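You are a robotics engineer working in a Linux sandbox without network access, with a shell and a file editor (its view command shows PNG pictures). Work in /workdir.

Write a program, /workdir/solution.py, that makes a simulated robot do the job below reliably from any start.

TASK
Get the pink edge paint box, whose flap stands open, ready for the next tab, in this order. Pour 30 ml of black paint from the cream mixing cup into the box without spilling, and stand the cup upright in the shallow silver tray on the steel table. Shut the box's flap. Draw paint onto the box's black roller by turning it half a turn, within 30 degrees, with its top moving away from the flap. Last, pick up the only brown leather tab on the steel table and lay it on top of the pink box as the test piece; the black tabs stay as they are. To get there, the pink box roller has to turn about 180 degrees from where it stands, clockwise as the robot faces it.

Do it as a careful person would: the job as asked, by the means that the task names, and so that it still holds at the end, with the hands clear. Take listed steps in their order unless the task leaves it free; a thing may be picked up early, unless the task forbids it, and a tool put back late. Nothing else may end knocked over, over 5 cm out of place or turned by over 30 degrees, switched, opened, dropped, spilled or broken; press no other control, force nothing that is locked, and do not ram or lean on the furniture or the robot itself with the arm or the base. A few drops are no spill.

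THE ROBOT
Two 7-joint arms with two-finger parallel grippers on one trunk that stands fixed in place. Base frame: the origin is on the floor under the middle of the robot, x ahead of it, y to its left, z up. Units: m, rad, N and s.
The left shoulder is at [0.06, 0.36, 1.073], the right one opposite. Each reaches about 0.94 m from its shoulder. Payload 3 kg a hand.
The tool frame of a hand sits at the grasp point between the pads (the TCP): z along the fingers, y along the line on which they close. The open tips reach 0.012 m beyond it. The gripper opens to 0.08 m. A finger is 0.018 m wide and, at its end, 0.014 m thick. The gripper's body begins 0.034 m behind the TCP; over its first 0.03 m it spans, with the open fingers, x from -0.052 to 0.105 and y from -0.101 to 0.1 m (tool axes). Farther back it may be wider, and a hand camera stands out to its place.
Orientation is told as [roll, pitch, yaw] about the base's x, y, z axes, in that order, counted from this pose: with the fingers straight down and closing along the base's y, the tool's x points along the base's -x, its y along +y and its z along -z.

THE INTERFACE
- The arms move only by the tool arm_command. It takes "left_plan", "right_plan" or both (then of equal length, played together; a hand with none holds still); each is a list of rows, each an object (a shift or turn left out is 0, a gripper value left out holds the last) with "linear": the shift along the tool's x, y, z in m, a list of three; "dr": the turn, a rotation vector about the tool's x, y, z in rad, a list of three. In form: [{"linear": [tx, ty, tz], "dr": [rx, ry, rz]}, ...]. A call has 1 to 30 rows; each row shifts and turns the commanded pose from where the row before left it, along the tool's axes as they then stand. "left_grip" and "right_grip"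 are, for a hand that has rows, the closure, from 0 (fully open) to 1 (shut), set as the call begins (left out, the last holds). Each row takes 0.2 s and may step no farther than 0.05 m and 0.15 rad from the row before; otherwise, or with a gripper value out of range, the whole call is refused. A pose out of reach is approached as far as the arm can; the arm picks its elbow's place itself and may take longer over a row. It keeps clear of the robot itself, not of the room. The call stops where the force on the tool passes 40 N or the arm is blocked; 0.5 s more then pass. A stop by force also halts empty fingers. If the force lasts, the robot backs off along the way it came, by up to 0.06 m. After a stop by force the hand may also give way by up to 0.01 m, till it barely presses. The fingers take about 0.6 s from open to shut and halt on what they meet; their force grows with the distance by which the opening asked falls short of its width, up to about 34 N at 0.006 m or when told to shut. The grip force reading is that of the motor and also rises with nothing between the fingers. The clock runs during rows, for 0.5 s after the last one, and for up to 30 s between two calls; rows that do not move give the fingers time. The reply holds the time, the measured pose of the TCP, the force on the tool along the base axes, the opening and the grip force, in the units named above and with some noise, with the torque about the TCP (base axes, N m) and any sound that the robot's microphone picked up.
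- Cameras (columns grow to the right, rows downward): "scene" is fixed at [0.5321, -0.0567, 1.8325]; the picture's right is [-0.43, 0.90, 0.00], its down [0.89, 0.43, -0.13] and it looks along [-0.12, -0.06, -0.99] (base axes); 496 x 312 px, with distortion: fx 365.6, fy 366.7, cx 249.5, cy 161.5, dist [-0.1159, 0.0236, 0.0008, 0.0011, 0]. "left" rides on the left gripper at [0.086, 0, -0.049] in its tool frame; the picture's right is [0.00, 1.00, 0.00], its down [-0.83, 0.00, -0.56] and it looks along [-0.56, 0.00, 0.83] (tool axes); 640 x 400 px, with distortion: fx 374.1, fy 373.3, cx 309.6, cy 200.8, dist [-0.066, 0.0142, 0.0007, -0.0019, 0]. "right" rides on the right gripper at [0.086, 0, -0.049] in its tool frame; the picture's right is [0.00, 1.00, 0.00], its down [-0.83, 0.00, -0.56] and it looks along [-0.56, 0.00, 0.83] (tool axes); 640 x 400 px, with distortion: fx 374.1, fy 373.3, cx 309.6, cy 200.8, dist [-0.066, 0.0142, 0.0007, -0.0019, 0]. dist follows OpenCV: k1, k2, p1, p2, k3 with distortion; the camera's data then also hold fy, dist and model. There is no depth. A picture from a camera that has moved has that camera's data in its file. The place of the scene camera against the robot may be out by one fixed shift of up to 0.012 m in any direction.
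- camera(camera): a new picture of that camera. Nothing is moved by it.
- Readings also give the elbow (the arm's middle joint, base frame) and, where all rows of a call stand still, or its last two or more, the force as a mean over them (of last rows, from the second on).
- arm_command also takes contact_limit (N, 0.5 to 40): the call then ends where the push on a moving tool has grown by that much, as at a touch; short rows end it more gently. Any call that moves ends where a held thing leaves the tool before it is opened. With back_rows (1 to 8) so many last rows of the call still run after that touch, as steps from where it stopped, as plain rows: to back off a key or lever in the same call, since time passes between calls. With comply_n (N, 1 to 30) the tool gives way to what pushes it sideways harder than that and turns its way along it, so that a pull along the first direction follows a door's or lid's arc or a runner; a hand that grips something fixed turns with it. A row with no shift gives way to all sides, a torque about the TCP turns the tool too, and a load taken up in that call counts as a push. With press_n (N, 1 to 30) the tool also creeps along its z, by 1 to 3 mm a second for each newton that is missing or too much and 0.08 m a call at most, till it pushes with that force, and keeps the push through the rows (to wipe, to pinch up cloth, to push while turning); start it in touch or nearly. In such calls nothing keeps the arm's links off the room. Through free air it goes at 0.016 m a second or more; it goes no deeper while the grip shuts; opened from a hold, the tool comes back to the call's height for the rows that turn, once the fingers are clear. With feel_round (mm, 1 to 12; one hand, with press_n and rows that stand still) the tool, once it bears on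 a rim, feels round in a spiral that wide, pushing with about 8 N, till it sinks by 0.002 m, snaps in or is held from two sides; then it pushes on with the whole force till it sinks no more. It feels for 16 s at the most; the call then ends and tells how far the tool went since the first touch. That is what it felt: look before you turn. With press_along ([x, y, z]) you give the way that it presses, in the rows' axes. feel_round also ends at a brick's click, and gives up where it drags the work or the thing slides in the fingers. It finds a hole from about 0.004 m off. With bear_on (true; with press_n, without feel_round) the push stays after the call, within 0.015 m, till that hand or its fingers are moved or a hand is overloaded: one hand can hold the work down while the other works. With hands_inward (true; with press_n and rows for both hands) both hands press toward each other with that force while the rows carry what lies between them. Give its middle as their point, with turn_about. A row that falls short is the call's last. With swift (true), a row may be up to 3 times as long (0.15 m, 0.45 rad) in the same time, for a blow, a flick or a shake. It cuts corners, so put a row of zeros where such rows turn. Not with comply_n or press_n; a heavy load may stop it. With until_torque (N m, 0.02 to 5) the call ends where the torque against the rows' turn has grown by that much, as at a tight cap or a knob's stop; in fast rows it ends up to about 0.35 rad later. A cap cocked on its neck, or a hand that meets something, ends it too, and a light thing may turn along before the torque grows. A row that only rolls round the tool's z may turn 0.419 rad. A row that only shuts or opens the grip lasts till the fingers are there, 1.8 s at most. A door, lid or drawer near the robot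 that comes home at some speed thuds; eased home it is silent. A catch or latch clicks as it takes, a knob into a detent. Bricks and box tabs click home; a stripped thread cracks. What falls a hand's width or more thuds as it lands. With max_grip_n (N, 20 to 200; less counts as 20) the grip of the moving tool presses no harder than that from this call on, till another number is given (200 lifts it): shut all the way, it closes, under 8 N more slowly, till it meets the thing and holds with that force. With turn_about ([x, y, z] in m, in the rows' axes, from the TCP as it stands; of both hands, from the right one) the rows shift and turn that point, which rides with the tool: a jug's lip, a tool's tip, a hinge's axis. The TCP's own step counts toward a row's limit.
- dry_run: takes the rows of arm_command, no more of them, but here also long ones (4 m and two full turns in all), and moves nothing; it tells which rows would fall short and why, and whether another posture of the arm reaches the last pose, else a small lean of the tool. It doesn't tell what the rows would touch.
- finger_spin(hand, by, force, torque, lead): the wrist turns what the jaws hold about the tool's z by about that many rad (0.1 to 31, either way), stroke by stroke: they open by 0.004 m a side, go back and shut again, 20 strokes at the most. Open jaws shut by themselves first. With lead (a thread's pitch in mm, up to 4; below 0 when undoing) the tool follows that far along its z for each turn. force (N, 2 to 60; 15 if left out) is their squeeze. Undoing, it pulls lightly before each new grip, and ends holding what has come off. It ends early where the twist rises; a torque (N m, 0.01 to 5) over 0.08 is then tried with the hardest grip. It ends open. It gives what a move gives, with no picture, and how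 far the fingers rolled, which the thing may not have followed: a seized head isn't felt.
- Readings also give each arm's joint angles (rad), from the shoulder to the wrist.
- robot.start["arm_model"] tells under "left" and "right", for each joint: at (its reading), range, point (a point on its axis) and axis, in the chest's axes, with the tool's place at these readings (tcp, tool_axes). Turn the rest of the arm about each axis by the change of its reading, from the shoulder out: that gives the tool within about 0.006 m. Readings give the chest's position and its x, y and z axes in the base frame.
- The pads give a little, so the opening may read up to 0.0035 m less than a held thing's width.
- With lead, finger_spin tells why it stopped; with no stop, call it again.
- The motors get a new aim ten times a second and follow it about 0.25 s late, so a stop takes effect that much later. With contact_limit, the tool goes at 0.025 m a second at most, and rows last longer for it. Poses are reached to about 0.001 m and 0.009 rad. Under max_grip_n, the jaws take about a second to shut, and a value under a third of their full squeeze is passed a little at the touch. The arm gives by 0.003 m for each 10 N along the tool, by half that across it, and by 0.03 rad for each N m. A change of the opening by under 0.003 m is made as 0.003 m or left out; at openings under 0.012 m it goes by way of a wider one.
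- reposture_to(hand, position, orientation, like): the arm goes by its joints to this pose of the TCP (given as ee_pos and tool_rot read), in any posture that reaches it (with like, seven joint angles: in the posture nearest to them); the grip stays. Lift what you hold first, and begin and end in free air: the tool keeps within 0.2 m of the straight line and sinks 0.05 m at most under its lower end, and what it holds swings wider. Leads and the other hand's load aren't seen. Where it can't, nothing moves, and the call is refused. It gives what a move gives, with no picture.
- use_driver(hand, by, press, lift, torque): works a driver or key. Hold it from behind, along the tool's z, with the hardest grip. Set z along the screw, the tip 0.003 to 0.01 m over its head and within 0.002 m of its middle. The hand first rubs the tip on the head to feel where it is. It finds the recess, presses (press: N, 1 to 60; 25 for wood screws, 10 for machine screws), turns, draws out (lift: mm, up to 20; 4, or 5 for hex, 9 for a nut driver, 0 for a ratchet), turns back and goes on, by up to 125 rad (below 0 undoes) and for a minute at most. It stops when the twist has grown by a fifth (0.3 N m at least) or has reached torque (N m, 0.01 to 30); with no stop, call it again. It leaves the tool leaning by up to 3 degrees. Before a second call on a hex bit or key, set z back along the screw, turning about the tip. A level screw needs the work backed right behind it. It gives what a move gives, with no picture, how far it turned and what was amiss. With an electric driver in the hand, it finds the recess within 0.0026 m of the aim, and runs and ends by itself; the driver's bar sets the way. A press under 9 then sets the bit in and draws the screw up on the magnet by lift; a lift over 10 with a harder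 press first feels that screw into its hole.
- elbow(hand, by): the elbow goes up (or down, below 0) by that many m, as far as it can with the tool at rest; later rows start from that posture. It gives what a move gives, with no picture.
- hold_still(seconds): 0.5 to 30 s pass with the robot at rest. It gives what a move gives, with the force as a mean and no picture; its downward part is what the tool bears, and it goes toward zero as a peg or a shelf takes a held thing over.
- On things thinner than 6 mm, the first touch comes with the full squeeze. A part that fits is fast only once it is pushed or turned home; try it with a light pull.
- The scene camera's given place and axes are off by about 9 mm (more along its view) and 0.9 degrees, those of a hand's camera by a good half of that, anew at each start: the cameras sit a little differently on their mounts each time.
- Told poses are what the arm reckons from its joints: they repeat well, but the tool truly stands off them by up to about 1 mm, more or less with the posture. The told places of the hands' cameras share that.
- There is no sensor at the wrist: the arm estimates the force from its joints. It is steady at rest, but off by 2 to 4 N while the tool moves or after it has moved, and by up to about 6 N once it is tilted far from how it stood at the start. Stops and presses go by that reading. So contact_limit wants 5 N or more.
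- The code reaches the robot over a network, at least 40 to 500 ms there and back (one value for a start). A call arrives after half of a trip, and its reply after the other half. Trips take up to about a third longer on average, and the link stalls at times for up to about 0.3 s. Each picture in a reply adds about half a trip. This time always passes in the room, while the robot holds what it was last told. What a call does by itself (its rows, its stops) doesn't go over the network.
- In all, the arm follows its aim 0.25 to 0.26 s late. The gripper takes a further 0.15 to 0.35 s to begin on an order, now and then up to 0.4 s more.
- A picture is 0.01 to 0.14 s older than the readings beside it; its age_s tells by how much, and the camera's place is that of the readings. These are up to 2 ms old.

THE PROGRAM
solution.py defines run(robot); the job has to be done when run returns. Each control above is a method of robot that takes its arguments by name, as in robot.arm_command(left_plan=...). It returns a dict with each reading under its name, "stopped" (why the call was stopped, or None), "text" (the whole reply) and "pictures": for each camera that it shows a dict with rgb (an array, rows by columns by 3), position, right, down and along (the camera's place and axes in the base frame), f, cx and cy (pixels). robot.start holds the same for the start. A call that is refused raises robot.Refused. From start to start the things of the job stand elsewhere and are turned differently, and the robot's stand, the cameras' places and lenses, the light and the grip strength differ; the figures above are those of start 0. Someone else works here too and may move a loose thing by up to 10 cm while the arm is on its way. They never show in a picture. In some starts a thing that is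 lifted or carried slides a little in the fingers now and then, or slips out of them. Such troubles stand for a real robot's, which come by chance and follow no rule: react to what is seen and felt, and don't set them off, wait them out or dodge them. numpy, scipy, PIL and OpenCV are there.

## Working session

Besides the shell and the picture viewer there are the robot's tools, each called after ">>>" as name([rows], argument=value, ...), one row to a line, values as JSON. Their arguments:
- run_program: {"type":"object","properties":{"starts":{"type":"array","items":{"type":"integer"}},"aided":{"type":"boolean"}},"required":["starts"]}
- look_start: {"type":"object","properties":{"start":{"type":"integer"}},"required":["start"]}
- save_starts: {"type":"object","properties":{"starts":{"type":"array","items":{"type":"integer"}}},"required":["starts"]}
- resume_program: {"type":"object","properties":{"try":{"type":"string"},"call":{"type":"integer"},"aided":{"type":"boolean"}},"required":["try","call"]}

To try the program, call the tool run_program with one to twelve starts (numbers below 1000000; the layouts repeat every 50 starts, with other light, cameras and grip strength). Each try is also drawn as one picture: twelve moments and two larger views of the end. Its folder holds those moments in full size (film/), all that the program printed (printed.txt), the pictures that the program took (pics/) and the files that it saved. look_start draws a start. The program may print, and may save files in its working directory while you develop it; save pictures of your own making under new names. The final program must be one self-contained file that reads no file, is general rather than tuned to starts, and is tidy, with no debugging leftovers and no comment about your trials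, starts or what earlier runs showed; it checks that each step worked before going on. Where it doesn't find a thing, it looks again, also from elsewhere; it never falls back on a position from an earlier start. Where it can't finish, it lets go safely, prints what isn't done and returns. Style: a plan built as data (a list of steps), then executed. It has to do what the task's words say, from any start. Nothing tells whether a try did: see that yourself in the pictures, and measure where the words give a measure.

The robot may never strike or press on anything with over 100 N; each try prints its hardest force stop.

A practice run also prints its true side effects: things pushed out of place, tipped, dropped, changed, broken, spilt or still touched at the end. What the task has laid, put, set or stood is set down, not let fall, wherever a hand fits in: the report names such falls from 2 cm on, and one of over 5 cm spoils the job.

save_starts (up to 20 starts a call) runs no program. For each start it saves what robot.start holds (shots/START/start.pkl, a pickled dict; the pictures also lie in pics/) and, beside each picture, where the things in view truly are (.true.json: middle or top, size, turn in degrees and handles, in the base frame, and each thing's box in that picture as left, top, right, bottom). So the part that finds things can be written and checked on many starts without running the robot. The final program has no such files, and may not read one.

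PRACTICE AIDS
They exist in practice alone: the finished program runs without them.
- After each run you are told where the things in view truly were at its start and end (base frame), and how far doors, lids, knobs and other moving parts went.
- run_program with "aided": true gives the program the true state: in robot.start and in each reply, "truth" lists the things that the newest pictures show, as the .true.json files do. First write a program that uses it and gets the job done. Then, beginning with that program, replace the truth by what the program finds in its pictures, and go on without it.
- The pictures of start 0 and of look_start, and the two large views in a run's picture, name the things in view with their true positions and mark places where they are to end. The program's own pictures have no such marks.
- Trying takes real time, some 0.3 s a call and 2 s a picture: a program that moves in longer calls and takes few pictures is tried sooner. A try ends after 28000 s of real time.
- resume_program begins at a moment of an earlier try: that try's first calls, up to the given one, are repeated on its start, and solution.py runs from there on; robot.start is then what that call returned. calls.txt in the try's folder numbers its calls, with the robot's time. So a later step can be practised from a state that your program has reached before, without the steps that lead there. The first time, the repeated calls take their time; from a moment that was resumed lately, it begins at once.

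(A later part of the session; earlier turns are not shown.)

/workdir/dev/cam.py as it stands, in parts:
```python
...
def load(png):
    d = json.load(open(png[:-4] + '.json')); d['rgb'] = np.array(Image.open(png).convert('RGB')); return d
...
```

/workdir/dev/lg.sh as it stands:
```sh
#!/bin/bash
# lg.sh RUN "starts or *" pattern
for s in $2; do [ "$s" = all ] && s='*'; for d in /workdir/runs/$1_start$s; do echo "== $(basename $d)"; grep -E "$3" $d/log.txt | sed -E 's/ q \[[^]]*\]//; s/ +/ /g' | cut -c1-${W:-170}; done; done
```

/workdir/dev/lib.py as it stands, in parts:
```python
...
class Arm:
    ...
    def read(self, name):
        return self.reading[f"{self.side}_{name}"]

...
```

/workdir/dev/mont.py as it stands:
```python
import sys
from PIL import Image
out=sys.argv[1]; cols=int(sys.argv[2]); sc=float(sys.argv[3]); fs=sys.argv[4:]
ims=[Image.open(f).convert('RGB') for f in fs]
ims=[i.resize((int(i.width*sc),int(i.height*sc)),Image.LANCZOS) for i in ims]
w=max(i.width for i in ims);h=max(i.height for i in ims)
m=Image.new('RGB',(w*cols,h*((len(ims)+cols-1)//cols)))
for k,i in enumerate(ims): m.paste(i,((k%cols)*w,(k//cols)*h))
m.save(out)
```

>>> run_program(starts=[50,51,52,54,59,65,67,69,70,71,72,73])

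```text
start 50: the program ran to its end; ended at 328 s after 153 calls; force stops 0; side effects: none; picture: runs/038_start50/film.png
truly, at the start (base frame, m): mixing cup middle [0.584, -0.207, 0.795], turned 48.0 degrees; edge paint box middle [0.41, -0.144, 0.788], turned -95.0 degrees; drying tray middle [0.75, -0.195, 0.758], turned 0.0 degrees; pink paint box flap middle [0.41, -0.145, 0.838], turned to 115.0 degrees (shut 0.0, open 115.0); pink box roller middle [0.408, -0.174, 0.794], turned to 0.0 degrees (shut 0.0, open 360.0); leather tab middle [0.392, 0.368, 0.751], turned 106.0 degrees; leather tab middle [0.689, 0.126, 0.758], turned -51.0 degrees; leather tab middle [0.677, 0.121, 0.755], turned 25.0 degrees; leather tab middle [0.688, 0.125, 0.754], turned -52.0 degrees; leather tab middle [0.672, 0.112, 0.756], turned -4.0 degrees; leather tab middle [0.704, 0.137, 0.752], turned -19.0 degrees; leather tab middle [0.716, 0.124, 0.756], turned -36.0 degrees; leather tab middle [0.692, 0.101, 0.759], turned 30.0 degrees; leather tab middle [0.734, 0.121, 0.757], turned -33.0 degrees; leather tab middle [0.706, 0.102, 0.756], turned -8.0 degrees; leather tab middle [0.725, 0.119, 0.754], turned 8.0 degrees
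truly, at the end (base frame, m): mixing cup middle [0.731, -0.21, 0.797], turned 52.0 degrees; edge paint box middle [0.411, -0.144, 0.788], turned -95.0 degrees; drying tray middle [0.75, -0.195, 0.758], turned 0.0 degrees; pink paint box flap middle [0.414, -0.103, 0.807], turned to -0.0 degrees (shut 0.0, open 115.0); pink box roller middle [0.408, -0.174, 0.794], turned to 190.1 degrees (shut 0.0, open 360.0); leather tab middle [0.415, -0.108, 0.809], turned -5.0 degrees; wiping rag middle [0.486, 0.193, 0.76], its own corners [[0.407, 0.237, 0.759], [0.412, 0.141, 0.762], [0.56, 0.12, 0.757], [0.552, 0.213, 0.76]], 39% lying open; leather tab middle [0.549, 0.126, 0.751], turned -45.0 degrees; leather tab middle [0.489, 0.077, 0.751], turned -40.0 degrees; leather tab middle [0.569, 0.092, 0.758], turned 1.0 degrees
truly, parts that move: pink paint box flap turns from 0 (shut) to 115 (open) degrees: 115 at the start, -0 to 115 on the way, -0 at the end; pink box roller turns from 0 (shut) to 360 (open) degrees: 0 at the start, 0 to 190.1 on the way, 190.1 at the end
Poured 29.6 ml.
Turned the roller by 176 degrees.
Done.

start 51: the program ran to its end; ended at 264 s after 131 calls; force stops 0; side effects: none; picture: runs/038_start51/film.png
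truly, at the start (base frame, m): mixing cup middle [0.521, -0.254, 0.795], turned 64.0 degrees; edge paint box middle [0.36, -0.194, 0.788], turned -95.0 degrees; drying tray middle [0.921, -0.191, 0.758], turned -2.0 degrees; pink paint box flap middle [0.36, -0.195, 0.838], turned to 115.0 degrees (shut 0.0, open 115.0); pink box roller middle [0.358, -0.224, 0.794], turned to 0.0 degrees (shut 0.0, open 360.0); leather tab middle [0.336, 0.222, 0.751], turned 96.0 degrees; leather tab middle [0.681, -0.006, 0.761], turned -16.0 degrees; leather tab middle [0.681, 0.041, 0.757], turned -89.0 degrees; leather tab middle [0.642, 0.051, 0.759], turned 30.0 degrees; leather tab middle [0.684, 0.071, 0.757], turned -33.0 degrees; leather tab middle [0.639, 0.019, 0.759], turned -7.0 degrees; leather tab middle [0.656, 0.052, 0.756], turned -8.0 degrees; leather tab middle [0.645, 0.033, 0.757], turned -15.0 degrees; leather tab middle [0.652, -0.004, 0.76], turned -21.0 degrees; leather tab middle [0.656, 0.017, 0.757], turned -5.0 degrees; leather tab middle [0.684, 0.041, 0.755], turned 36.0 degrees
truly, at the end (base frame, m): mixing cup middle [0.895, -0.204, 0.797], turned 75.0 degrees; edge paint box middle [0.362, -0.194, 0.788], turned -95.0 degrees; drying tray middle [0.921, -0.191, 0.758], turned -3.0 degrees; pink paint box flap middle [0.365, -0.152, 0.807], turned to -0.0 degrees (shut 0.0, open 115.0); leather tab middle [0.365, -0.159, 0.809], turned -5.0 degrees; wiping rag middle [0.436, 0.143, 0.76], its own corners [[0.357, 0.187, 0.759], [0.362, 0.091, 0.762], [0.509, 0.07, 0.757], [0.502, 0.163, 0.76]], 39% lying open
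truly, parts that move: pink paint box flap turns from 0 (shut) to 115 (open) degrees: 115 at the start, -0 to 115 on the way, -0 at the end; pink box roller turns from 0 (shut) to 360 (open) degrees: 0 at the start, 0 to 191.1 on the way, 191.1 at the end
Poured 28.7 ml.
Turned the roller by 174 degrees.
Done.

start 52: the program ran to its end; ended at 250 s after 141 calls; force stops 0; side effects: none; picture: runs/038_start52/film.png
truly, at the start (base frame, m): mixing cup middle [0.556, -0.136, 0.795], turned 88.0 degrees; edge paint box middle [0.41, -0.094, 0.788], turned -95.0 degrees; drying tray middle [0.75, -0.145, 0.758], turned 0.0 degrees; pink paint box flap middle [0.41, -0.095, 0.838], turned to 115.0 degrees (shut 0.0, open 115.0); pink box roller middle [0.408, -0.124, 0.794], turned to 0.0 degrees (shut 0.0, open 360.0); leather tab middle [0.491, 0.347, 0.751], turned -144.0 degrees; leather tab middle [0.689, 0.177, 0.758], turned -51.0 degrees; leather tab middle [0.622, 0.14, 0.758], turned -68.0 degrees; wiping rag middle [0.486, 0.243, 0.76], its own corners [[0.407, 0.287, 0.759], [0.412, 0.191, 0.762], [0.56, 0.17, 0.757], [0.552, 0.263, 0.76]], 39% lying open; leather tab middle [0.677, 0.171, 0.755], turned 25.0 degrees; leather tab middle [0.672, 0.163, 0.756], turned -4.0 degrees; leather tab middle [0.569, 0.142, 0.758], turned 1.0 degrees; leather tab middle [0.549, 0.176, 0.751], turned -45.0 degrees; leather tab middle [0.611, 0.14, 0.756], turned 33.0 degrees; leather tab middle [0.688, 0.175, 0.754], turned -52.0 degrees; leather tab middle [0.644, 0.148, 0.754], turned 14.0 degrees
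truly, at the end (base frame, m): mixing cup middle [0.724, -0.159, 0.797], turned 100.0 degrees; edge paint box middle [0.411, -0.094, 0.788], turned -95.0 degrees; drying tray middle [0.75, -0.145, 0.758], turned 0.0 degrees; pink paint box flap middle [0.414, -0.052, 0.807], turned to -0.0 degrees (shut 0.0, open 115.0); pink box roller middle [0.408, -0.124, 0.794], turned to 182.7 degrees (shut 0.0, open 360.0); leather tab middle [0.414, -0.059, 0.809], turned 175.0 degrees; wiping rag middle [0.486, 0.243, 0.76], its own corners [[0.407, 0.287, 0.759], [0.412, 0.191, 0.762], [0.56, 0.17, 0.757], [0.552, 0.263, 0.76]], 39% lying open; leather tab middle [0.549, 0.176, 0.751], turned -45.0 degrees; leather tab middle [0.489, 0.128, 0.751], turned -40.0 degrees; leather tab middle [0.569, 0.142, 0.758], turned 1.0 degrees; leather tab middle [0.532, 0.13, 0.754], turned 33.0 degrees; leather tab middle [0.52, 0.125, 0.752], turned 75.0 degrees; leather tab middle [0.497, 0.114, 0.753], turned -79.0 degrees; leather tab middle [0.566, 0.132, 0.756], turned -33.0 degrees; leather tab middle [0.396, 0.114, 0.751], turned -66.0 degrees; leather tab middle [0.559, 0.123, 0.757], turned 5.0 degrees
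truly, parts that move: pink paint box flap turns from 0 (shut) to 115 (open) degrees: 115 at the start, -0 to 115 on the way, -0 at the end; pink box roller turns from 0 (shut) to 360 (open) degrees: 0 at the start, 0 to 183.3 on the way, 182.7 at the end
Poured 28.7 ml.
Turned the roller by 174 degrees.
Done.

start 54: the program ran to its end; ended at 236 s after 137 calls; force stops 0; side effects: none; picture: runs/038_start54/film.png
truly, at the start (base frame, m): mixing cup middle [0.547, -0.162, 0.795], turned 126.0 degrees; edge paint box middle [0.36, -0.094, 0.788], turned -95.0 degrees; drying tray middle [0.7, -0.145, 0.758], turned 0.0 degrees; pink paint box flap middle [0.36, -0.095, 0.838], turned to 115.0 degrees (shut 0.0, open 115.0); pink box roller middle [0.358, -0.124, 0.794], turned to 0.0 degrees (shut 0.0, open 360.0); leather tab middle [0.47, 0.41, 0.751], turned 143.0 degrees; leather tab middle [0.639, 0.177, 0.758], turned -51.0 degrees; leather tab middle [0.622, 0.163, 0.756], turned -4.0 degrees; leather tab middle [0.627, 0.171, 0.755], turned 25.0 degrees; leather tab middle [0.642, 0.151, 0.759], turned 30.0 degrees; leather tab middle [0.638, 0.175, 0.754], turned -52.0 degrees; leather tab middle [0.666, 0.174, 0.756], turned -36.0 degrees; leather tab middle [0.654, 0.187, 0.752], turned -19.0 degrees; leather tab middle [0.656, 0.152, 0.756], turned -8.0 degrees; leather tab middle [0.63, 0.151, 0.754], turned 22.0 degrees; leather tab middle [0.684, 0.171, 0.757], turned -33.0 degrees
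truly, at the end (base frame, m): mixing cup middle [0.678, -0.155, 0.797], turned 131.0 degrees; edge paint box middle [0.361, -0.094, 0.788], turned -95.0 degrees; drying tray middle [0.7, -0.145, 0.758], turned 0.0 degrees; pink paint box flap middle [0.364, -0.052, 0.807], turned to -0.0 degrees (shut 0.0, open 115.0); pink box roller middle [0.358, -0.124, 0.794], turned to 177.4 degrees (shut 0.0, open 360.0); leather tab middle [0.365, -0.059, 0.809], turned 175.0 degrees; wiping rag middle [0.436, 0.243, 0.76], its own corners [[0.357, 0.287, 0.759], [0.362, 0.191, 0.762], [0.51, 0.17, 0.757], [0.502, 0.263, 0.76]], 39% lying open; leather tab middle [0.499, 0.176, 0.751], turned -45.0 degrees; leather tab middle [0.519, 0.142, 0.758], turned 1.0 degrees; leather tab middle [0.482, 0.13, 0.754], turned 33.0 degrees; leather tab middle [0.516, 0.132, 0.756], turned -33.0 degrees; leather tab middle [0.439, 0.128, 0.751], turned -40.0 degrees; leather tab middle [0.47, 0.125, 0.752], turned 75.0 degrees; leather tab middle [0.509, 0.123, 0.757], turned 5.0 degrees; leather tab middle [0.545, 0.13, 0.758], turned -39.0 degrees; leather tab middle [0.447, 0.114, 0.753], turned -79.0 degrees
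truly, parts that move: pink paint box flap turns from 0 (shut) to 115 (open) degrees: 115 at the start, -0 to 115 on the way, -0 at the end; pink box roller turns from 0 (shut) to 360 (open) degrees: 0 at the start, 0 to 178.5 on the way, 177.4 at the end
Poured 28.9 ml.
Turned the roller by 180 degrees.
Done.

start 59: the program ran to its end; ended at 273 s after 174 calls; force stops 0; side effects: none; picture: runs/038_start59/film.png
truly, at the start (base frame, m): mixing cup middle [0.65, -0.194, 0.795], turned -23.0 degrees; edge paint box middle [0.46, -0.144, 0.788], turned -95.0 degrees; drying tray middle [0.8, -0.195, 0.758], turned 0.0 degrees; pink paint box flap middle [0.46, -0.145, 0.838], turned to 115.0 degrees (shut 0.0, open 115.0); pink box roller middle [0.458, -0.174, 0.794], turned to 0.0 degrees (shut 0.0, open 360.0); leather tab middle [0.498, 0.35, 0.751], turned 128.0 degrees; leather tab middle [0.672, 0.09, 0.758], turned -68.0 degrees; leather tab middle [0.739, 0.126, 0.758], turned -51.0 degrees; leather tab middle [0.722, 0.112, 0.756], turned -4.0 degrees; leather tab middle [0.727, 0.121, 0.755], turned 25.0 degrees; leather tab middle [0.661, 0.09, 0.756], turned 33.0 degrees; leather tab middle [0.694, 0.098, 0.754], turned 14.0 degrees; leather tab middle [0.645, 0.08, 0.758], turned -39.0 degrees; leather tab middle [0.742, 0.101, 0.759], turned 30.0 degrees; leather tab middle [0.619, 0.092, 0.758], turned 1.0 degrees; leather tab middle [0.738, 0.125, 0.754], turned -52.0 degrees
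truly, at the end (base frame, m): mixing cup middle [0.783, -0.209, 0.797], turned -13.0 degrees; edge paint box middle [0.462, -0.144, 0.788], turned -95.0 degrees; drying tray middle [0.8, -0.195, 0.758], turned 0.0 degrees; pink paint box flap middle [0.466, -0.103, 0.807], turned to -0.0 degrees (shut 0.0, open 115.0); pink box roller middle [0.459, -0.174, 0.794], turned to 181.7 degrees (shut 0.0, open 360.0); leather tab middle [0.464, -0.11, 0.809], turned -4.0 degrees; wiping rag middle [0.536, 0.193, 0.76], its own corners [[0.457, 0.237, 0.759], [0.462, 0.141, 0.762], [0.61, 0.12, 0.757], [0.602, 0.213, 0.76]], 39% lying open; leather tab middle [0.599, 0.126, 0.751], turned -45.0 degrees
truly, parts that move: pink paint box flap turns from 0 (shut) to 115 (open) degrees: 115 at the start, -0 to 115 on the way, -0 at the end; pink box roller turns from 0 (shut) to 360 (open) degrees: 0 at the start, -0.1 to 182.8 on the way, 181.7 at the end
Poured 30.8 ml.
Turned the roller by 178 degrees.
Done.

start 65: the program ran to its end; ended at 307 s after 149 calls; force stops 0; side effects: none; picture: runs/038_start65/film.png
truly, at the start (base frame, m): mixing cup middle [0.579, -0.182, 0.795], turned 172.0 degrees; edge paint box middle [0.41, -0.144, 0.788], turned -95.0 degrees; drying tray middle [0.75, -0.195, 0.758], turned 0.0 degrees; pink paint box flap middle [0.41, -0.145, 0.838], turned to 115.0 degrees (shut 0.0, open 115.0); pink box roller middle [0.408, -0.174, 0.794], turned to 0.0 degrees (shut 0.0, open 360.0); leather tab middle [0.364, 0.213, 0.751], turned -152.0 degrees; leather tab middle [0.692, 0.101, 0.759], turned 30.0 degrees; leather tab middle [0.689, 0.127, 0.758], turned -51.0 degrees; leather tab middle [0.689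, 0.069, 0.759], turned -7.0 degrees; leather tab middle [0.695, 0.083, 0.757], turned -15.0 degrees; leather tab middle [0.706, 0.102, 0.756], turned -8.0 degrees; leather tab middle [0.672, 0.113, 0.756], turned -4.0 degrees; leather tab middle [0.677, 0.035, 0.762], turned 18.0 degrees; leather tab middle [0.689, 0.039, 0.761], turned 20.0 degrees; leather tab middle [0.677, 0.121, 0.755], turned 25.0 degrees; leather tab middle [0.702, 0.046, 0.76], turned -21.0 degrees
truly, at the end (base frame, m): mixing cup middle [0.726, -0.211, 0.797], turned -178.0 degrees; edge paint box middle [0.411, -0.144, 0.788], turned -95.0 degrees; drying tray middle [0.75, -0.195, 0.758], turned 0.0 degrees; pink paint box flap middle [0.414, -0.103, 0.807], turned to -0.0 degrees (shut 0.0, open 115.0); pink box roller middle [0.408, -0.174, 0.794], turned to 187.2 degrees (shut 0.0, open 360.0); leather tab middle [0.415, -0.109, 0.809], turned 175.0 degrees; wiping rag middle [0.486, 0.193, 0.76], its own corners [[0.407, 0.237, 0.759], [0.412, 0.141, 0.762], [0.56, 0.12, 0.757], [0.552, 0.213, 0.76]], 39% lying open; leather tab middle [0.549, 0.126, 0.751], turned -45.0 degrees; leather tab middle [0.489, 0.078, 0.751], turned -40.0 degrees; leather tab middle [0.569, 0.092, 0.758], turned 1.0 degrees
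truly, parts that move: pink paint box flap turns from 0 (shut) to 115 (open) degrees: 115 at the start, -0 to 115 on the way, -0 at the end; pink box roller turns from 0 (shut) to 360 (open) degrees: 0 at the start, 0 to 187.6 on the way, 187.2 at the end
Poured 33.0 ml.
Turned the roller by 177 degrees.
Done.

start 67: the program ran to its end; ended at 265 s after 131 calls; force stops 0; side effects: none; picture: runs/038_start67/film.png
truly, at the start (base frame, m): mixing cup middle [0.6, -0.203, 0.795], turned 68.0 degrees; edge paint box middle [0.41, -0.144, 0.788], turned -95.0 degrees; drying tray middle [0.75, -0.195, 0.758], turned 0.0 degrees; pink paint box flap middle [0.41, -0.145, 0.838], turned to 115.0 degrees (shut 0.0, open 115.0); pink box roller middle [0.408, -0.174, 0.794], turned to 0.0 degrees (shut 0.0, open 360.0); leather tab middle [0.516, 0.306, 0.751], turned 119.0 degrees; leather tab middle [0.374, 0.057, 0.751], turned -88.0 degrees; leather tab middle [0.396, 0.064, 0.751], turned -66.0 degrees; leather tab middle [0.39, -0.018, 0.751], turned -58.0 degrees; leather tab middle [0.42, 0.053, 0.751], turned -68.0 degrees; leather tab middle [0.471, -0.025, 0.76], turned -30.0 degrees; leather tab middle [0.476, -0.002, 0.754], turned 37.0 degrees; leather tab middle [0.482, -0.026, 0.758], turned 3.0 degrees; leather tab middle [0.491, 0.006, 0.758], turned 54.0 degrees; leather tab middle [0.479, -0.028, 0.755], turned -7.0 degrees; leather tab middle [0.477, -0.008, 0.751], turned 51.0 degrees
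truly, at the end (base frame, m): mixing cup middle [0.729, -0.209, 0.797], turned 78.0 degrees; edge paint box middle [0.41, -0.144, 0.788], turned -94.0 degrees; drying tray middle [0.75, -0.195, 0.758], turned 0.0 degrees; pink paint box flap middle [0.413, -0.102, 0.807], turned to -0.0 degrees (shut 0.0, open 115.0); pink box roller middle [0.408, -0.174, 0.794], turned to 179.3 degrees (shut 0.0, open 360.0); leather tab middle [0.412, -0.109, 0.809], turned -5.0 degrees; wiping rag middle [0.486, 0.193, 0.76], its own corners [[0.407, 0.237, 0.759], [0.412, 0.141, 0.762], [0.56, 0.12, 0.757], [0.552, 0.213, 0.76]], 39% lying open; leather tab middle [0.549, 0.126, 0.751], turned -45.0 degrees
truly, parts that move: pink paint box flap turns from 0 (shut) to 115 (open) degrees: 115 at the start, -0 to 115 on the way, -0 at the end; pink box roller turns from 0 (shut) to 360 (open) degrees: 0 at the start, 0 to 180 on the way, 179.3 at the end
Poured 29.9 ml.
Turned the roller by 174 degrees.
Done.

start 69: the program ran to its end; ended at 241 s after 121 calls; force stops 0; side effects: none; picture: runs/038_start69/film.png
truly, at the start (base frame, m): mixing cup middle [0.59, -0.13, 0.795], turned -90.0 degrees; edge paint box middle [0.41, -0.094, 0.788], turned -95.0 degrees; drying tray middle [0.75, -0.145, 0.758], turned 0.0 degrees; pink paint box flap middle [0.41, -0.095, 0.838], turned to 115.0 degrees (shut 0.0, open 115.0); pink box roller middle [0.408, -0.124, 0.794], turned to 0.0 degrees (shut 0.0, open 360.0); leather tab middle [0.449, 0.442, 0.751], turned 175.0 degrees; wiping rag middle [0.486, 0.243, 0.76], its own corners [[0.407, 0.287, 0.759], [0.412, 0.191, 0.762], [0.56, 0.17, 0.757], [0.552, 0.263, 0.76]], 39% lying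 open; leather tab middle [0.641, -0.057, 0.764], turned 36.0 degrees; leather tab middle [0.549, 0.176, 0.751], turned -45.0 degrees; leather tab middle [0.569, 0.142, 0.758], turned 1.0 degrees; leather tab middle [0.665, -0.065, 0.761], turned -21.0 degrees; leather tab middle [0.643, -0.058, 0.759], turned -10.0 degrees; leather tab middle [0.595, 0.13, 0.758], turned -39.0 degrees; leather tab middle [0.566, 0.132, 0.756], turned -33.0 degrees; leather tab middle [0.576, 0.146, 0.753], turned 3.0 degrees; leather tab middle [0.622, 0.14, 0.758], turned -68.0 degrees
truly, at the end (base frame, m): mixing cup middle [0.728, -0.159, 0.797], turned -79.0 degrees; edge paint box middle [0.411, -0.094, 0.788], turned -95.0 degrees; drying tray middle [0.75, -0.145, 0.758], turned 0.0 degrees; pink paint box flap middle [0.414, -0.053, 0.807], turned to -0.0 degrees (shut 0.0, open 115.0); pink box roller middle [0.408, -0.124, 0.794], turned to 173.2 degrees (shut 0.0, open 360.0); leather tab middle [0.415, -0.06, 0.809], turned 176.0 degrees; wiping rag middle [0.486, 0.243, 0.76], its own corners [[0.407, 0.287, 0.759], [0.412, 0.191, 0.762], [0.56, 0.17, 0.757], [0.552, 0.263, 0.76]], 39% lying open; leather tab middle [0.549, 0.176, 0.751], turned -45.0 degrees; leather tab middle [0.489, 0.127, 0.751], turned -40.0 degrees; leather tab middle [0.569, 0.142, 0.758], turned 1.0 degrees; leather tab middle [0.532, 0.13, 0.754], turned 33.0 degrees; leather tab middle [0.52, 0.125, 0.752], turned 75.0 degrees; leather tab middle [0.497, 0.114, 0.753], turned -79.0 degrees; leather tab middle [0.566, 0.132, 0.756], turned -33.0 degrees; leather tab middle [0.397, 0.114, 0.751], turned -66.0 degrees; leather tab middle [0.559, 0.123, 0.757], turned 5.0 degrees
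truly, parts that move: pink paint box flap turns from 0 (shut) to 115 (open) degrees: 115 at the start, -0 to 115 on the way, -0 at the end; pink box roller turns from 0 (shut) to 360 (open) degrees: 0 at the start, -1.4 to 173.2 on the way, 173.2 at the end
Poured 29.4 ml.
Turned the roller by 172 degrees.
Done.

start 70: the program ran to its end; ended at 274 s after 137 calls; force stops 0; side effects: none; picture: runs/038_start70/film.png
truly, at the start (base frame, m): mixing cup middle [0.54, -0.23, 0.795], turned -90.0 degrees; edge paint box middle [0.36, -0.194, 0.788], turned -95.0 degrees; drying tray middle [0.888, -0.231, 0.758], turned 175.0 degrees; pink paint box flap middle [0.36, -0.195, 0.838], turned to 115.0 degrees (shut 0.0, open 115.0); pink box roller middle [0.358, -0.224, 0.794], turned to 0.0 degrees (shut 0.0, open 360.0); leather tab middle [0.478, 0.238, 0.751], turned -120.0 degrees; leather tab middle [0.642, 0.051, 0.759], turned 30.0 degrees; leather tab middle [0.639, 0.019, 0.759], turned -7.0 degrees; leather tab middle [0.645, 0.033, 0.757], turned -15.0 degrees; leather tab middle [0.652, -0.004, 0.76], turned -21.0 degrees; leather tab middle [0.639, -0.011, 0.761], turned 20.0 degrees; leather tab middle [0.627, -0.015, 0.762], turned 18.0 degrees; leather tab middle [0.639, 0.076, 0.758], turned -51.0 degrees; leather tab middle [0.656, 0.052, 0.756], turned -8.0 degrees; leather tab middle [0.656, 0.017, 0.757], turned -5.0 degrees; leather tab middle [0.681, -0.006, 0.761], turned -16.0 degrees
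truly, at the end (base frame, m): mixing cup middle [0.86, -0.242, 0.797], turned -79.0 degrees; edge paint box middle [0.361, -0.194, 0.788], turned -95.0 degrees; drying tray middle [0.888, -0.231, 0.758], turned 175.0 degrees; pink paint box flap middle [0.364, -0.153, 0.807], turned to -0.0 degrees (shut 0.0, open 115.0); pink box roller middle [0.358, -0.224, 0.794], turned to 185.8 degrees (shut 0.0, open 360.0); leather tab middle [0.364, -0.159, 0.809], turned 175.0 degrees; wiping rag middle [0.436, 0.143, 0.76], its own corners [[0.357, 0.187, 0.759], [0.362, 0.091, 0.762], [0.51, 0.07, 0.757], [0.502, 0.163, 0.759]], 39% lying open
truly, parts that move: pink paint box flap turns from 0 (shut) to 115 (open) degrees: 115 at the start, -0 to 115 on the way, -0 at the end; pink box roller turns from 0 (shut) to 360 (open) degrees: 0 at the start, 0 to 185.8 on the way, 185.8 at the end
Poured 29.5 ml.
Turned the roller by 175 degrees.
Done.

start 71: the program ran to its end; ended at 305 s after 170 calls; force stops 0; side effects: none; picture: runs/038_start71/film.png
truly, at the start (base frame, m): mixing cup middle [0.612, -0.133, 0.795], turned 84.0 degrees; edge paint box middle [0.46, -0.094, 0.788], turned -95.0 degrees; drying tray middle [0.8, -0.145, 0.758], turned 0.0 degrees; pink paint box flap middle [0.46, -0.095, 0.838], turned to 115.0 degrees (shut 0.0, open 115.0); pink box roller middle [0.458, -0.124, 0.794], turned to 0.0 degrees (shut 0.0, open 360.0); leather tab middle [0.482, 0.322, 0.751], turned 33.0 degrees; wiping rag middle [0.536, 0.243, 0.76], its own corners [[0.457, 0.287, 0.759], [0.462, 0.191, 0.762], [0.61, 0.17, 0.757], [0.602, 0.263, 0.76]], 39% lying open; leather tab middle [0.539, 0.127, 0.751], turned -40.0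 degrees; leather tab middle [0.547, 0.114, 0.753], turned -79.0 degrees; leather tab middle [0.447, 0.114, 0.751], turned -66.0 degrees; leather tab middle [0.47, 0.103, 0.751], turned -68.0 degrees; leather tab middle [0.57, 0.125, 0.752], turned 75.0 degrees; leather tab middle [0.582, 0.13, 0.754], turned 33.0 degrees; leather tab middle [0.599, 0.176, 0.751], turned -45.0 degrees; leather tab middle [0.424, 0.107, 0.751], turned -88.0 degrees; leather tab middle [0.578, 0.083, 0.761], turned 74.0 degrees
truly, at the end (base frame, m): mixing cup middle [0.777, -0.158, 0.797], turned 94.0 degrees; edge paint box middle [0.46, -0.094, 0.788], turned -94.0 degrees; drying tray middle [0.8, -0.145, 0.758], turned 0.0 degrees; pink paint box flap middle [0.463, -0.052, 0.807], turned to -0.0 degrees (shut 0.0, open 115.0); pink box roller middle [0.458, -0.124, 0.794], turned to 168.6 degrees (shut 0.0, open 360.0); leather tab middle [0.463, -0.059, 0.809], turned -5.0 degrees; wiping rag middle [0.535, 0.244, 0.76], its own corners [[0.457, 0.289, 0.759], [0.461, 0.191, 0.76], [0.61, 0.172, 0.758], [0.603, 0.263, 0.759]], 41% lying open; leather tab middle [0.447, 0.114, 0.751], turned -66.0 degrees; leather tab middle [0.599, 0.174, 0.751], turned -44.0 degrees; leather tab middle [0.539, 0.127, 0.751], turned -40.0 degrees; leather tab middle [0.424, 0.107, 0.751], turned -88.0 degrees; leather tab middle [0.47, 0.103, 0.751], turned -68.0 degrees; leather tab middle [0.547, 0.114, 0.753], turned -79.0 degrees; leather tab middle [0.582, 0.13, 0.754], turned 33.0 degrees; leather tab middle [0.57, 0.125, 0.752], turned 75.0 degrees; leather tab middle [0.619, 0.142, 0.758], turned 1.0 degrees
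truly, parts that move: pink paint box flap turns from 0 (shut) to 115 (open) degrees: 115 at the start, -0 to 115 on the way, -0 at the end; pink box roller turns from 0 (shut) to 360 (open) degrees: 0 at the start, 0 to 170.1 on the way, 168.6 at the end
Poured 28.9 ml.
Turned the roller by 174 degrees.
Trying to lay the brown tab on the box: the fingers find no room round the tab.
Done.

start 72: the program ran to its end; ended at 270 s after 152 calls; force stops 0; side effects: none; picture: runs/038_start72/film.png
truly, at the start (base frame, m): mixing cup middle [0.581, -0.264, 0.795], turned 76.0 degrees; edge paint box middle [0.41, -0.194, 0.788], turned -95.0 degrees; drying tray middle [0.75, -0.245, 0.758], turned 0.0 degrees; pink paint box flap middle [0.41, -0.195, 0.838], turned to 115.0 degrees (shut 0.0, open 115.0); pink box roller middle [0.408, -0.224, 0.794], turned to 0.0 degrees (shut 0.0, open 360.0); leather tab middle [0.497, 0.257, 0.751], turned -75.0 degrees; leather tab middle [0.396, 0.014, 0.751], turned -66.0 degrees; leather tab middle [0.42, 0.003, 0.751], turned -68.0 degrees; leather tab middle [0.374, 0.007, 0.751], turned -88.0 degrees; round bamboo stand middle [0.424, -0.198, 0.759], turned -90.0 degrees; leather tab middle [0.489, 0.028, 0.751], turned -40.0 degrees; leather tab middle [0.497, 0.014, 0.753], turned -79.0 degrees; leather tab middle [0.491, -0.044, 0.758], turned 54.0 degrees; leather tab middle [0.471, -0.075, 0.76], turned -30.0 degrees; leather tab middle [0.512, -0.042, 0.761], turned -64.0 degrees; leather tab middle [0.476, -0.052, 0.754], turned 37.0 degrees
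truly, at the end (base frame, m): mixing cup middle [0.723, -0.256, 0.797], turned 80.0 degrees; edge paint box middle [0.41, -0.194, 0.788], turned -95.0 degrees; drying tray middle [0.75, -0.245, 0.758], turned 0.0 degrees; pink paint box flap middle [0.414, -0.152, 0.807], turned to -0.0 degrees (shut 0.0, open 115.0); pink box roller middle [0.408, -0.224, 0.794], turned to 178.6 degrees (shut 0.0, open 360.0); leather tab middle [0.413, -0.159, 0.809], turned 176.0 degrees; wiping rag middle [0.486, 0.143, 0.76], its own corners [[0.407, 0.187, 0.759], [0.412, 0.091, 0.762], [0.56, 0.07, 0.757], [0.552, 0.163, 0.76]], 39% lying open
truly, parts that move: pink paint box flap turns from 0 (shut) to 115 (open) degrees: 115 at the start, -0 to 115 on the way, -0 at the end; pink box roller turns from 0 (shut) to 360 (open) degrees: 0 at the start, 0 to 178.6 on the way, 178.6 at the end
Poured 32.6 ml.
Turned the roller by 172 degrees.
Done.

start 73: the program ran to its end; ended at 212 s after 133 calls; force stops 0; side effects: none; picture: runs/038_start73/film.png
truly, at the start (base frame, m): mixing cup middle [0.513, -0.232, 0.795], turned -82.0 degrees; edge paint box middle [0.36, -0.194, 0.788], turned -95.0 degrees; drying tray middle [0.888, -0.219, 0.758], turned -10.0 degrees; pink paint box flap middle [0.36, -0.195, 0.838], turned to 115.0 degrees (shut 0.0, open 115.0); pink box roller middle [0.358, -0.224, 0.794], turned to 0.0 degrees (shut 0.0, open 360.0); leather tab middle [0.456, 0.251, 0.751], turned -37.0 degrees; leather tab middle [0.439, 0.027, 0.751], turned -40.0 degrees; leather tab middle [0.447, 0.014, 0.753], turned -79.0 degrees; wiping rag middle [0.436, 0.143, 0.76], its own corners [[0.357, 0.187, 0.759], [0.362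, 0.091, 0.762], [0.51, 0.07, 0.757], [0.502, 0.163, 0.76]], 39% lying open; leather tab middle [0.478, -0.017, 0.761], turned 74.0 degrees; leather tab middle [0.47, 0.025, 0.752], turned 75.0 degrees; leather tab middle [0.37, 0.003, 0.751], turned -68.0 degrees; leather tab middle [0.482, 0.03, 0.754], turned 33.0 degrees; leather tab middle [0.347, 0.014, 0.751], turned -66.0 degrees; leather tab middle [0.462, -0.042, 0.761], turned -64.0 degrees; leather tab middle [0.465, 0.002, 0.751], turned -96.0 degrees
truly, at the end (base frame, m): mixing cup middle [0.854, -0.228, 0.797], turned -73.0 degrees; edge paint box middle [0.36, -0.194, 0.788], turned -95.0 degrees; drying tray middle [0.888, -0.219, 0.758], turned -10.0 degrees; pink paint box flap middle [0.364, -0.152, 0.807], turned to -0.0 degrees (shut 0.0, open 115.0); pink box roller middle [0.358, -0.224, 0.794], turned to 176.2 degrees (shut 0.0, open 360.0); leather tab middle [0.364, -0.158, 0.809], turned -5.0 degrees; wiping rag middle [0.436, 0.143, 0.76], its own corners [[0.357, 0.187, 0.759], [0.362, 0.091, 0.762], [0.51, 0.07, 0.757], [0.502, 0.163, 0.76]], 39% lying open
truly, parts that move: pink paint box flap turns from 0 (shut) to 115 (open) degrees: 115 at the start, -0 to 115 on the way, -0 at the end; pink box roller turns from 0 (shut) to 360 (open) degrees: 0 at the start, 0 to 178.2 on the way, 176.2 at the end
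Poured 31.7 ml.
Turned the roller by 172 degrees.
Done.
```

```bash
cd /workdir && for d in runs/038_start* runs/033_start*; do echo -n "$(basename $d | cut -c10-): "; grep -E "^  poured" $d/log.txt | sed -E 's/  poured ([0-9.-]+) of ([0-9.]+), wanted ([0-9.]+), lag ([0-9.-]+) next ([0-9.-]+)/[\1 w\3 lag\4]/' | tr '\n' ' '; grep -m1 -oE "of [0-9.]+" $d/log.txt; done; python - <<'E'
import json,glob
f=glob.glob('/workdir/shots/0/**/*scene*.true.json',recursive=True)[0]
T=json.load(open(f)); T=T if isinstance(T,list) else T.get('things',T)
for t in T:
    if t['name'] in('mixing cup','edge paint box'): print(t)
E
```

```text
50: [26.61 w24.00 lag1.29] [27.64 w29.30 lag2.05] [28.47 w29.30 lag2.01] [29.65 w29.30 lag2.11] of 79.1
51: [27.78 w24.00 lag1.01] [27.98 w29.30 lag1.81] [28.68 w29.30 lag2.07] of 80.2
52: [23.97 w24.00 lag1.91] [27.22 w29.30 lag2.40] [27.82 w29.30 lag2.45] [28.66 w29.30 lag2.70] of 80.3
54: [20.34 w24.00 lag2.74] [27.90 w29.30 lag2.60] [28.94 w29.30 lag2.48] of 79.5
59: [24.92 w24.00 lag1.69] [26.64 w29.30 lag2.45] [30.85 w29.30 lag1.69] of 79.0
65: [24.15 w24.00 lag1.87] [26.06 w29.30 lag2.66] [32.96 w29.30 lag1.30] of 79.2
67: [23.73 w24.00 lag1.96] [26.98 w29.30 lag2.48] [29.90 w29.30 lag2.00] of 79.0
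69: [22.94 w24.00 lag2.15] [29.43 w29.30 lag1.97] of 78.9
70: [26.16 w24.00 lag1.39] [27.63 w29.30 lag2.10] [29.47 w29.30 lag1.82] of 79.1
71: [22.02 w24.00 lag2.36] [26.72 w29.30 lag2.69] [28.85 w29.30 lag2.43] of 80.2
72: [23.77 w24.00 lag1.95] [32.55 w29.30 lag1.13] of 80.0
73: [22.67 w24.00 lag2.21] [31.72 w29.30 lag1.44] of 80.2
14: [23.72 w24.00 lag1.96] [28.71 w29.30 lag2.07] of 80.1
16: [22.41 w24.00 lag2.27] [28.09 w29.30 lag2.34] [29.18 w29.30 lag2.20] of 77.3
18: [22.03 w24.00 lag2.36] [25.02 w29.30 lag3.11] [30.78 w29.30 lag2.27] of 77.4
24: [20.61 w24.00 lag2.69] [27.51 w29.30 lag2.65] [29.53 w29.30 lag2.33] of 77.1
3: [21.34 w24.00 lag2.52] [26.37 w29.30 lag2.85] [29.83 w29.30 lag2.30] of 78.7
34: [24.24 w24.00 lag1.84] [28.55 w29.30 lag2.06] of 79.7
39: [23.47 w24.00 lag2.02] [27.28 w29.30 lag2.44] [27.99 w29.30 lag2.46] [31.72 w29.30 lag1.98] of 77.7
6: [22.56 w24.00 lag2.23] [30.09 w29.30 lag1.84] of 80.0
{'name': 'mixing cup', 'centre': [0.584, -0.207, 0.795], 'size': [0.072, 0.07, 0.09], 'yaw': 48.0, 'tilt': 0, 'foot_top_z': [0.75, 0.84], 'box': [175, 190, 202, 216]}
{'name': 'edge paint box', 'centre': [0.41, -0.144, 0.788], 'size': [0.13, 0.11, 0.04], 'yaw': -95.0, 'tilt': 0, 'foot_top_z': [0.768, 0.808], 'box': [208, 132, 265, 185]}
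```

```bash
cd /workdir && W=110 dev/lg.sh 038 "71" "STEP lay|^  tab |^  pinch|^  free|^  laid|^  carried|UNW|MISS None|40 N"; grep -c "MISSED" runs/038_start*/log.txt | tr '\n' ' '; grep -c "^  pinch" runs/038_start*/log.txt | cut -d: -f2 | tr '\n' ' '; grep -hE "^  box " runs/038_start*/log.txt | grep -oE "fit [0-9.]+" | sort | uniq -c | head -8
```

```text
== 038_start71
STEP lay the brown tab on the box
 tab [0.4806 0.3229 0.752 ] -146 
 free blocked 124 twist 0.0 at 0.7526
 free? [0.4806 0.3228 0.7517] 
 free blocked 169 twist 45 at 0.7562
 free blocked 79 twist -45 at 0.7546
 free blocked 214 twist 90 at 0.7561
 free blocked 146 twist 22 at 0.7554
 free blocked 214 twist 90 at 0.7561
STEP lay the brown tab on the box
 tab [0.4808 0.3268 0.752 ] -150 
 pinch tips 0.7497 aside 0.0 ends [1.4 1.7] opening 0.0305 
 pinch tips 0.7497 aside 0.001 ends [3.3 8.3] opening 0.0302 
 carried 
 laid 
runs/038_start50/log.txt:0 runs/038_start51/log.txt:0 runs/038_start52/log.txt:0 runs/038_start54/log.txt:0 runs/038_start59/log.txt:0 runs/038_start65/log.txt:0 runs/038_start67/log.txt:0 runs/038_start69/log.txt:0 runs/038_start70/log.txt:0 runs/038_start71/log.txt:0 runs/038_start72/log.txt:0 runs/038_start73/log.txt:0 3 1 1 2 7 4 1 1 2 2 5 3       1 fit 0.69
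      2 fit 0.72
      1 fit 0.74
      5 fit 0.75
      4 fit 0.81
      4 fit 0.82
      1 fit 0.85
      1 fit 0.86
```

```bash
cd /workdir && python - <<'E'
import re,glob,numpy as np
R=[]
for d in sorted(glob.glob('runs/03[138]_start*')):
    t=open(d+'/log.txt').read()
    T=re.findall(r'  tilt ([\d.]+) measured ([-\d.]+) onset ([\d.]+)',t); P=re.findall(r'  poured ([-\d.]+) of ([\d.]+), wanted ([\d.]+), lag ([-\d.]+)',t)
    prev=0
    for k,(a,b) in enumerate(zip(T,P)):
        R.append((int(d.split('start')[1]),k,float(a[0]),float(a[1]),float(a[2]),float(b[0])-prev,float(b[3]))); prev=float(b[0])
R=np.array(R)
for k in range(3):
    r=R[R[:,1]==k]
    print(k,len(r),'meas',r[:,3].mean().round(2),r[:,3].std().round(2),'lag',r[:,6].mean().round(2),r[:,6].std().round(2),'lag+meas std',(r[:,6]+r[:,3]).std().round(2),'corr',np.corrcoef(r[:,3],r[:,6])[0,1].round(2))
for s in (65,72,73,59,18,39,50,51):
    print(s,' | '.join(f"t{r[2]:.2f} m{r[3]:+.2f} on{r[4]:.2f} d{r[5]:.1f} lag{r[6]:.2f}" for r in R[R[:,0]==s]))
E
grep -B8 -A8 "  tilt" runs/038_start72/log.txt | grep -E "^r|tilt|held" | sed -E 's/ q \[.*//' | tail -14 | cut -c1-170
```

```text
0 32 meas 0.03 0.15 lag 2.01 0.38 lag+meas std 0.33 corr -0.51
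1 32 meas 0.0 0.16 lag 2.16 0.46 lag+meas std 0.47 corr -0.09
2 20 meas 0.06 0.13 lag 2.1 0.38 lag+meas std 0.36 corr -0.3
65 t67.76 m+0.23 on60.58 d24.1 lag1.87 | t69.01 m-0.31 on65.90 d1.9 lag2.66 | t69.32 m+0.10 on66.35 d6.9 lag1.30
72 t67.57 m+0.18 on60.41 d23.8 lag1.95 | t68.84 m-0.10 on65.62 d8.8 lag1.13
73 t67.52 m+0.03 on60.36 d22.7 lag2.21 | t68.89 m-0.13 on65.32 d9.0 lag1.44
59 t67.80 m+0.03 on60.62 d24.9 lag1.69 | t68.97 m-0.07 on66.12 d1.7 lag2.45 | t69.23 m+0.22 on66.52 d4.2 lag1.69
18 t68.18 m-0.12 on60.95 d22.0 lag2.36 | t69.63 m-0.13 on65.82 d3.0 lag3.11 | t70.18 m+0.12 on66.52 d5.8 lag2.27
39 t68.12 m-0.07 on60.90 d23.5 lag2.02 | t69.44 m-0.01 on66.10 d3.8 lag2.44 | t69.63 m+0.10 on67.00 d0.7 lag2.46 | t70.06 m+0.13 on67.17 d3.7 lag1.98
50 t67.79 m+0.14 on60.60 d26.6 lag1.29 | t68.80 m+0.24 on66.50 d1.0 lag2.05 | t68.96 m+0.27 on66.75 d0.8 lag2.01 | t69.34 m+0.04 on66.94 d1.2 lag2.11
51 t67.53 m+0.25 on60.37 d27.8 lag1.01 | t68.37 m+0.04 on66.52 d0.2 lag1.81 | t68.80 m+0.20 on66.57 d0.7 lag2.07
r t=72.5 [ 0.3693 -0.1547  0.885 ] az 356 ln -16.5 err [0.6 0.3 0.7] 0.2 F [0.5, 2.4, -0.8] op 0.0662
r t=77.3 [ 0.5688 -0.1951  0.9369] az 350 ln 34.8 err [-0.1 -0.2  0.5] 0.3 F [-0.2, 1.3, -1.8] op 0.0662
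r t=81.1 [ 0.5688 -0.1952  0.9371] az 350 ln 34.8 err [-0.1 -0.2  0.4] 0.2 F [-0.3, 1.4, -1.8] op 0.0662
  held [ 7.3 -1.3 -9. ] lean 34.53 side -0.06 depth 64.70 ml 56.23 
r t=85.5 [ 0.418  -0.1584  0.9559] az 356 ln -15.5 err [0.7 0.1 0.1] 0.3 F [0.5, 1.2, -0.2] op 0.0654
r t=88.4 [ 0.3693 -0.1547  0.8856] az 356 ln -18.5 err [-0.   0.6 -0.4] 0.2 F [0.0, 1.0, -0.3] op 0.0655
r t=90.3 [ 0.373 -0.155  0.882] az 356 ln -27.1 err [0.7 0.7 0.1] 0.2 F [0.1, 2.2, -1.0] op 0.0655
r t=94.1 [ 0.3766 -0.1553  0.8853] az 356 ln -34.3 err [-0.1 -0.1 -0.1] 0.3 F [-0.4, 0.8, -2.6] op 0.0654
r t=99.9 [ 0.3766 -0.1553  0.8852] az 356 ln -34.3 err [-0.1  0.  -0.2] 0.3 F [-0.5, 0.9, -2.6] op 0.0654
  tilt 68.84 measured -0.10 onset 65.62 
r t=103.7 [ 0.3693 -0.1547  0.8856] az 356 ln -18.5 err [ 0.1 -0.1  0.2] 0.4 F [0.3, 1.8, -0.7] op 0.0654
r t=108.7 [ 0.5687 -0.1953  0.9372] az 350 ln 34.8 err [ 0.7  0.2 -0.6] 0.3 F [0.6, 2.0, -1.8] op 0.0654
r t=112.5 [ 0.569  -0.1952  0.937 ] az 350 ln 34.8 err [ 0.5  0.3 -0.4] 0.2 F [0.7, 2.0, -2.1] op 0.0654
  held [ 9.8 -1.2 -8.5] lean 34.92 side 1.24 depth 68.12 ml 47.45 
```

```bash
cd /workdir && python - <<'E'
import re,glob,numpy as np
X=[]
for d in sorted(glob.glob('runs/03[138]_start*')):
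    t=open(d+'/log.txt').read()
    t=t[t.index('STEP pour'):t.index('STEP stand')] if 'STEP stand' in t else ''
    H=np.array(re.findall(r'  held \[ *([-\d.]+) +([-\d.]+) +([-\d.]+) *\] lean ([\d.]+) side ([-\d.]+) depth ([\d.]+) ml ([\d.]+)',t),float)
    T=np.array(re.findall(r'  tilt ([\d.]+) measured ([-\d.]+) onset ([\d.]+)',t),float); P=np.array(re.findall(r'  poured ([-\d.]+) of ([\d.]+), wanted ([\d.]+), lag ([-\d.]+)',t),float)
    if len(H)!=len(T)+1: continue
    s=int(d.split('start')[1])
    if s in (65,72,73,59,18,39,50,51): print(s,'lean',H[:,3],'side',H[:,4],'x',H[:,0],'lag',(P[:,3]+T[:,1]).round(2))
    lag=P[:,3]+T[:,1]
    for k in range(1,len(T)):
        X.append((s,k,lag[k]-lag[k-1],H[k,3]-H[k-1,3],T[k,0]+T[k,1]-T[k-1,0]-T[k-1,1],P[k,0]-P[k-1,0],H[k+1,3]-H[k,3]))
X=np.array(X)
print(np.corrcoef(X[:,2:].T).round(2))
A=np.c_[X[:,4],X[:,3],np.ones(len(X))]; c=np.linalg.lstsq(A,X[:,5],rcond=None)[0]; print('ml ~ dtilt, dlean',c.round(2),(X[:,5]-A@c).std().round(2))
A=np.c_[X[:,4],np.ones(len(X))]; c=np.linalg.lstsq(A,X[:,5],rcond=None)[0]; print('ml ~ dtilt',c.round(2),(X[:,5]-A@c).std().round(2), 'dlean std',X[:,3].std().round(2))
E
```

```text
18 lean [35.06 34.61 34.32 34.06] side [ 0.38  0.24  0.06 -0.04] x [7.4 7.6 7.6 7.6] lag [2.24 2.98 2.39]
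39 lean [34.65 34.42 34.33 33.98 33.79] side [-0.53 -0.6  -0.62 -0.62 -0.57] x [7.6 7.4 7.3 7.1 7.6] lag [1.95 2.43 2.56 2.11]
50 lean [35.38 35.52 35.02 34.66 34.38] side [0.69 0.63 0.59 0.49 0.46] x [6.6 6.3 6.3 7.  7.2] lag [1.43 2.29 2.28 2.15]
51 lean [34.72 34.72 34.5  34.28] side [-0.05 -0.46 -0.46 -0.51] x [7.9 8.6 8.8 8.8] lag [1.26 1.85 2.27]
59 lean [34.65 34.81 34.44 34.22] side [0.1  0.24 0.28 0.29] x [7.4 7.  7.1 7.2] lag [1.72 2.38 1.91]
65 lean [34.59 34.77 34.41 34.21] side [-0.7  -0.66 -0.62 -0.59] x [7.3 7.  7.1 7.1] lag [2.1  2.35 1.4 ]
72 lean [34.86 34.53 34.92] side [ 0.   -0.06  1.24] x [6.9 7.3 9.8] lag [2.13 1.03]
73 lean [34.84 34.39 34.21] side [-0.27 -0.31 -0.34] x [7.8 8.1 8.2] lag [2.24 1.31]
[[ 1.    0.5   0.34 -0.47 -0.27]
 [ 0.5   1.    0.28 -0.13 -0.09]
 [ 0.34  0.28  1.    0.67  0.16]
 [-0.47 -0.13  0.67  1.    0.37]
 [-0.27 -0.09  0.16  0.37  1.  ]]
ml ~ dtilt, dlean [ 3.49 -4.12  0.05] 1.73
ml ~ dtilt [3.05 1.12] 1.93 dlean std 0.22
```

```bash
cd /workdir && ls runs/038_start71/pics | grep left.png | tail -6; python dev/mont.py /tmp/m.png 2 0.8 $(ls runs/038_start71/pics/*left.png | tail -2)
```

```text
171_left.png
173_left.png
181_left.png
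187_left.png
193_left.png
200_left.png
```

View /tmp/m.png

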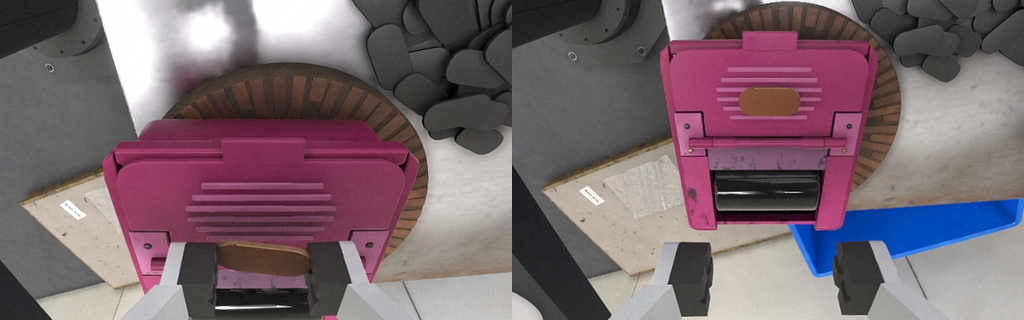

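```bash
cd /workdir && ls runs/038_start71/pics | grep left.png | tail -12 | head -7; python dev/mont.py /tmp/m.png 2 0.8 $(ls runs/038_start71/pics/*left.png | tail -8 | head -2)
```

```text
104_left.png
106_left.png
131_left.png
133_left.png
135_left.png
142_left.png
171_left.png
```

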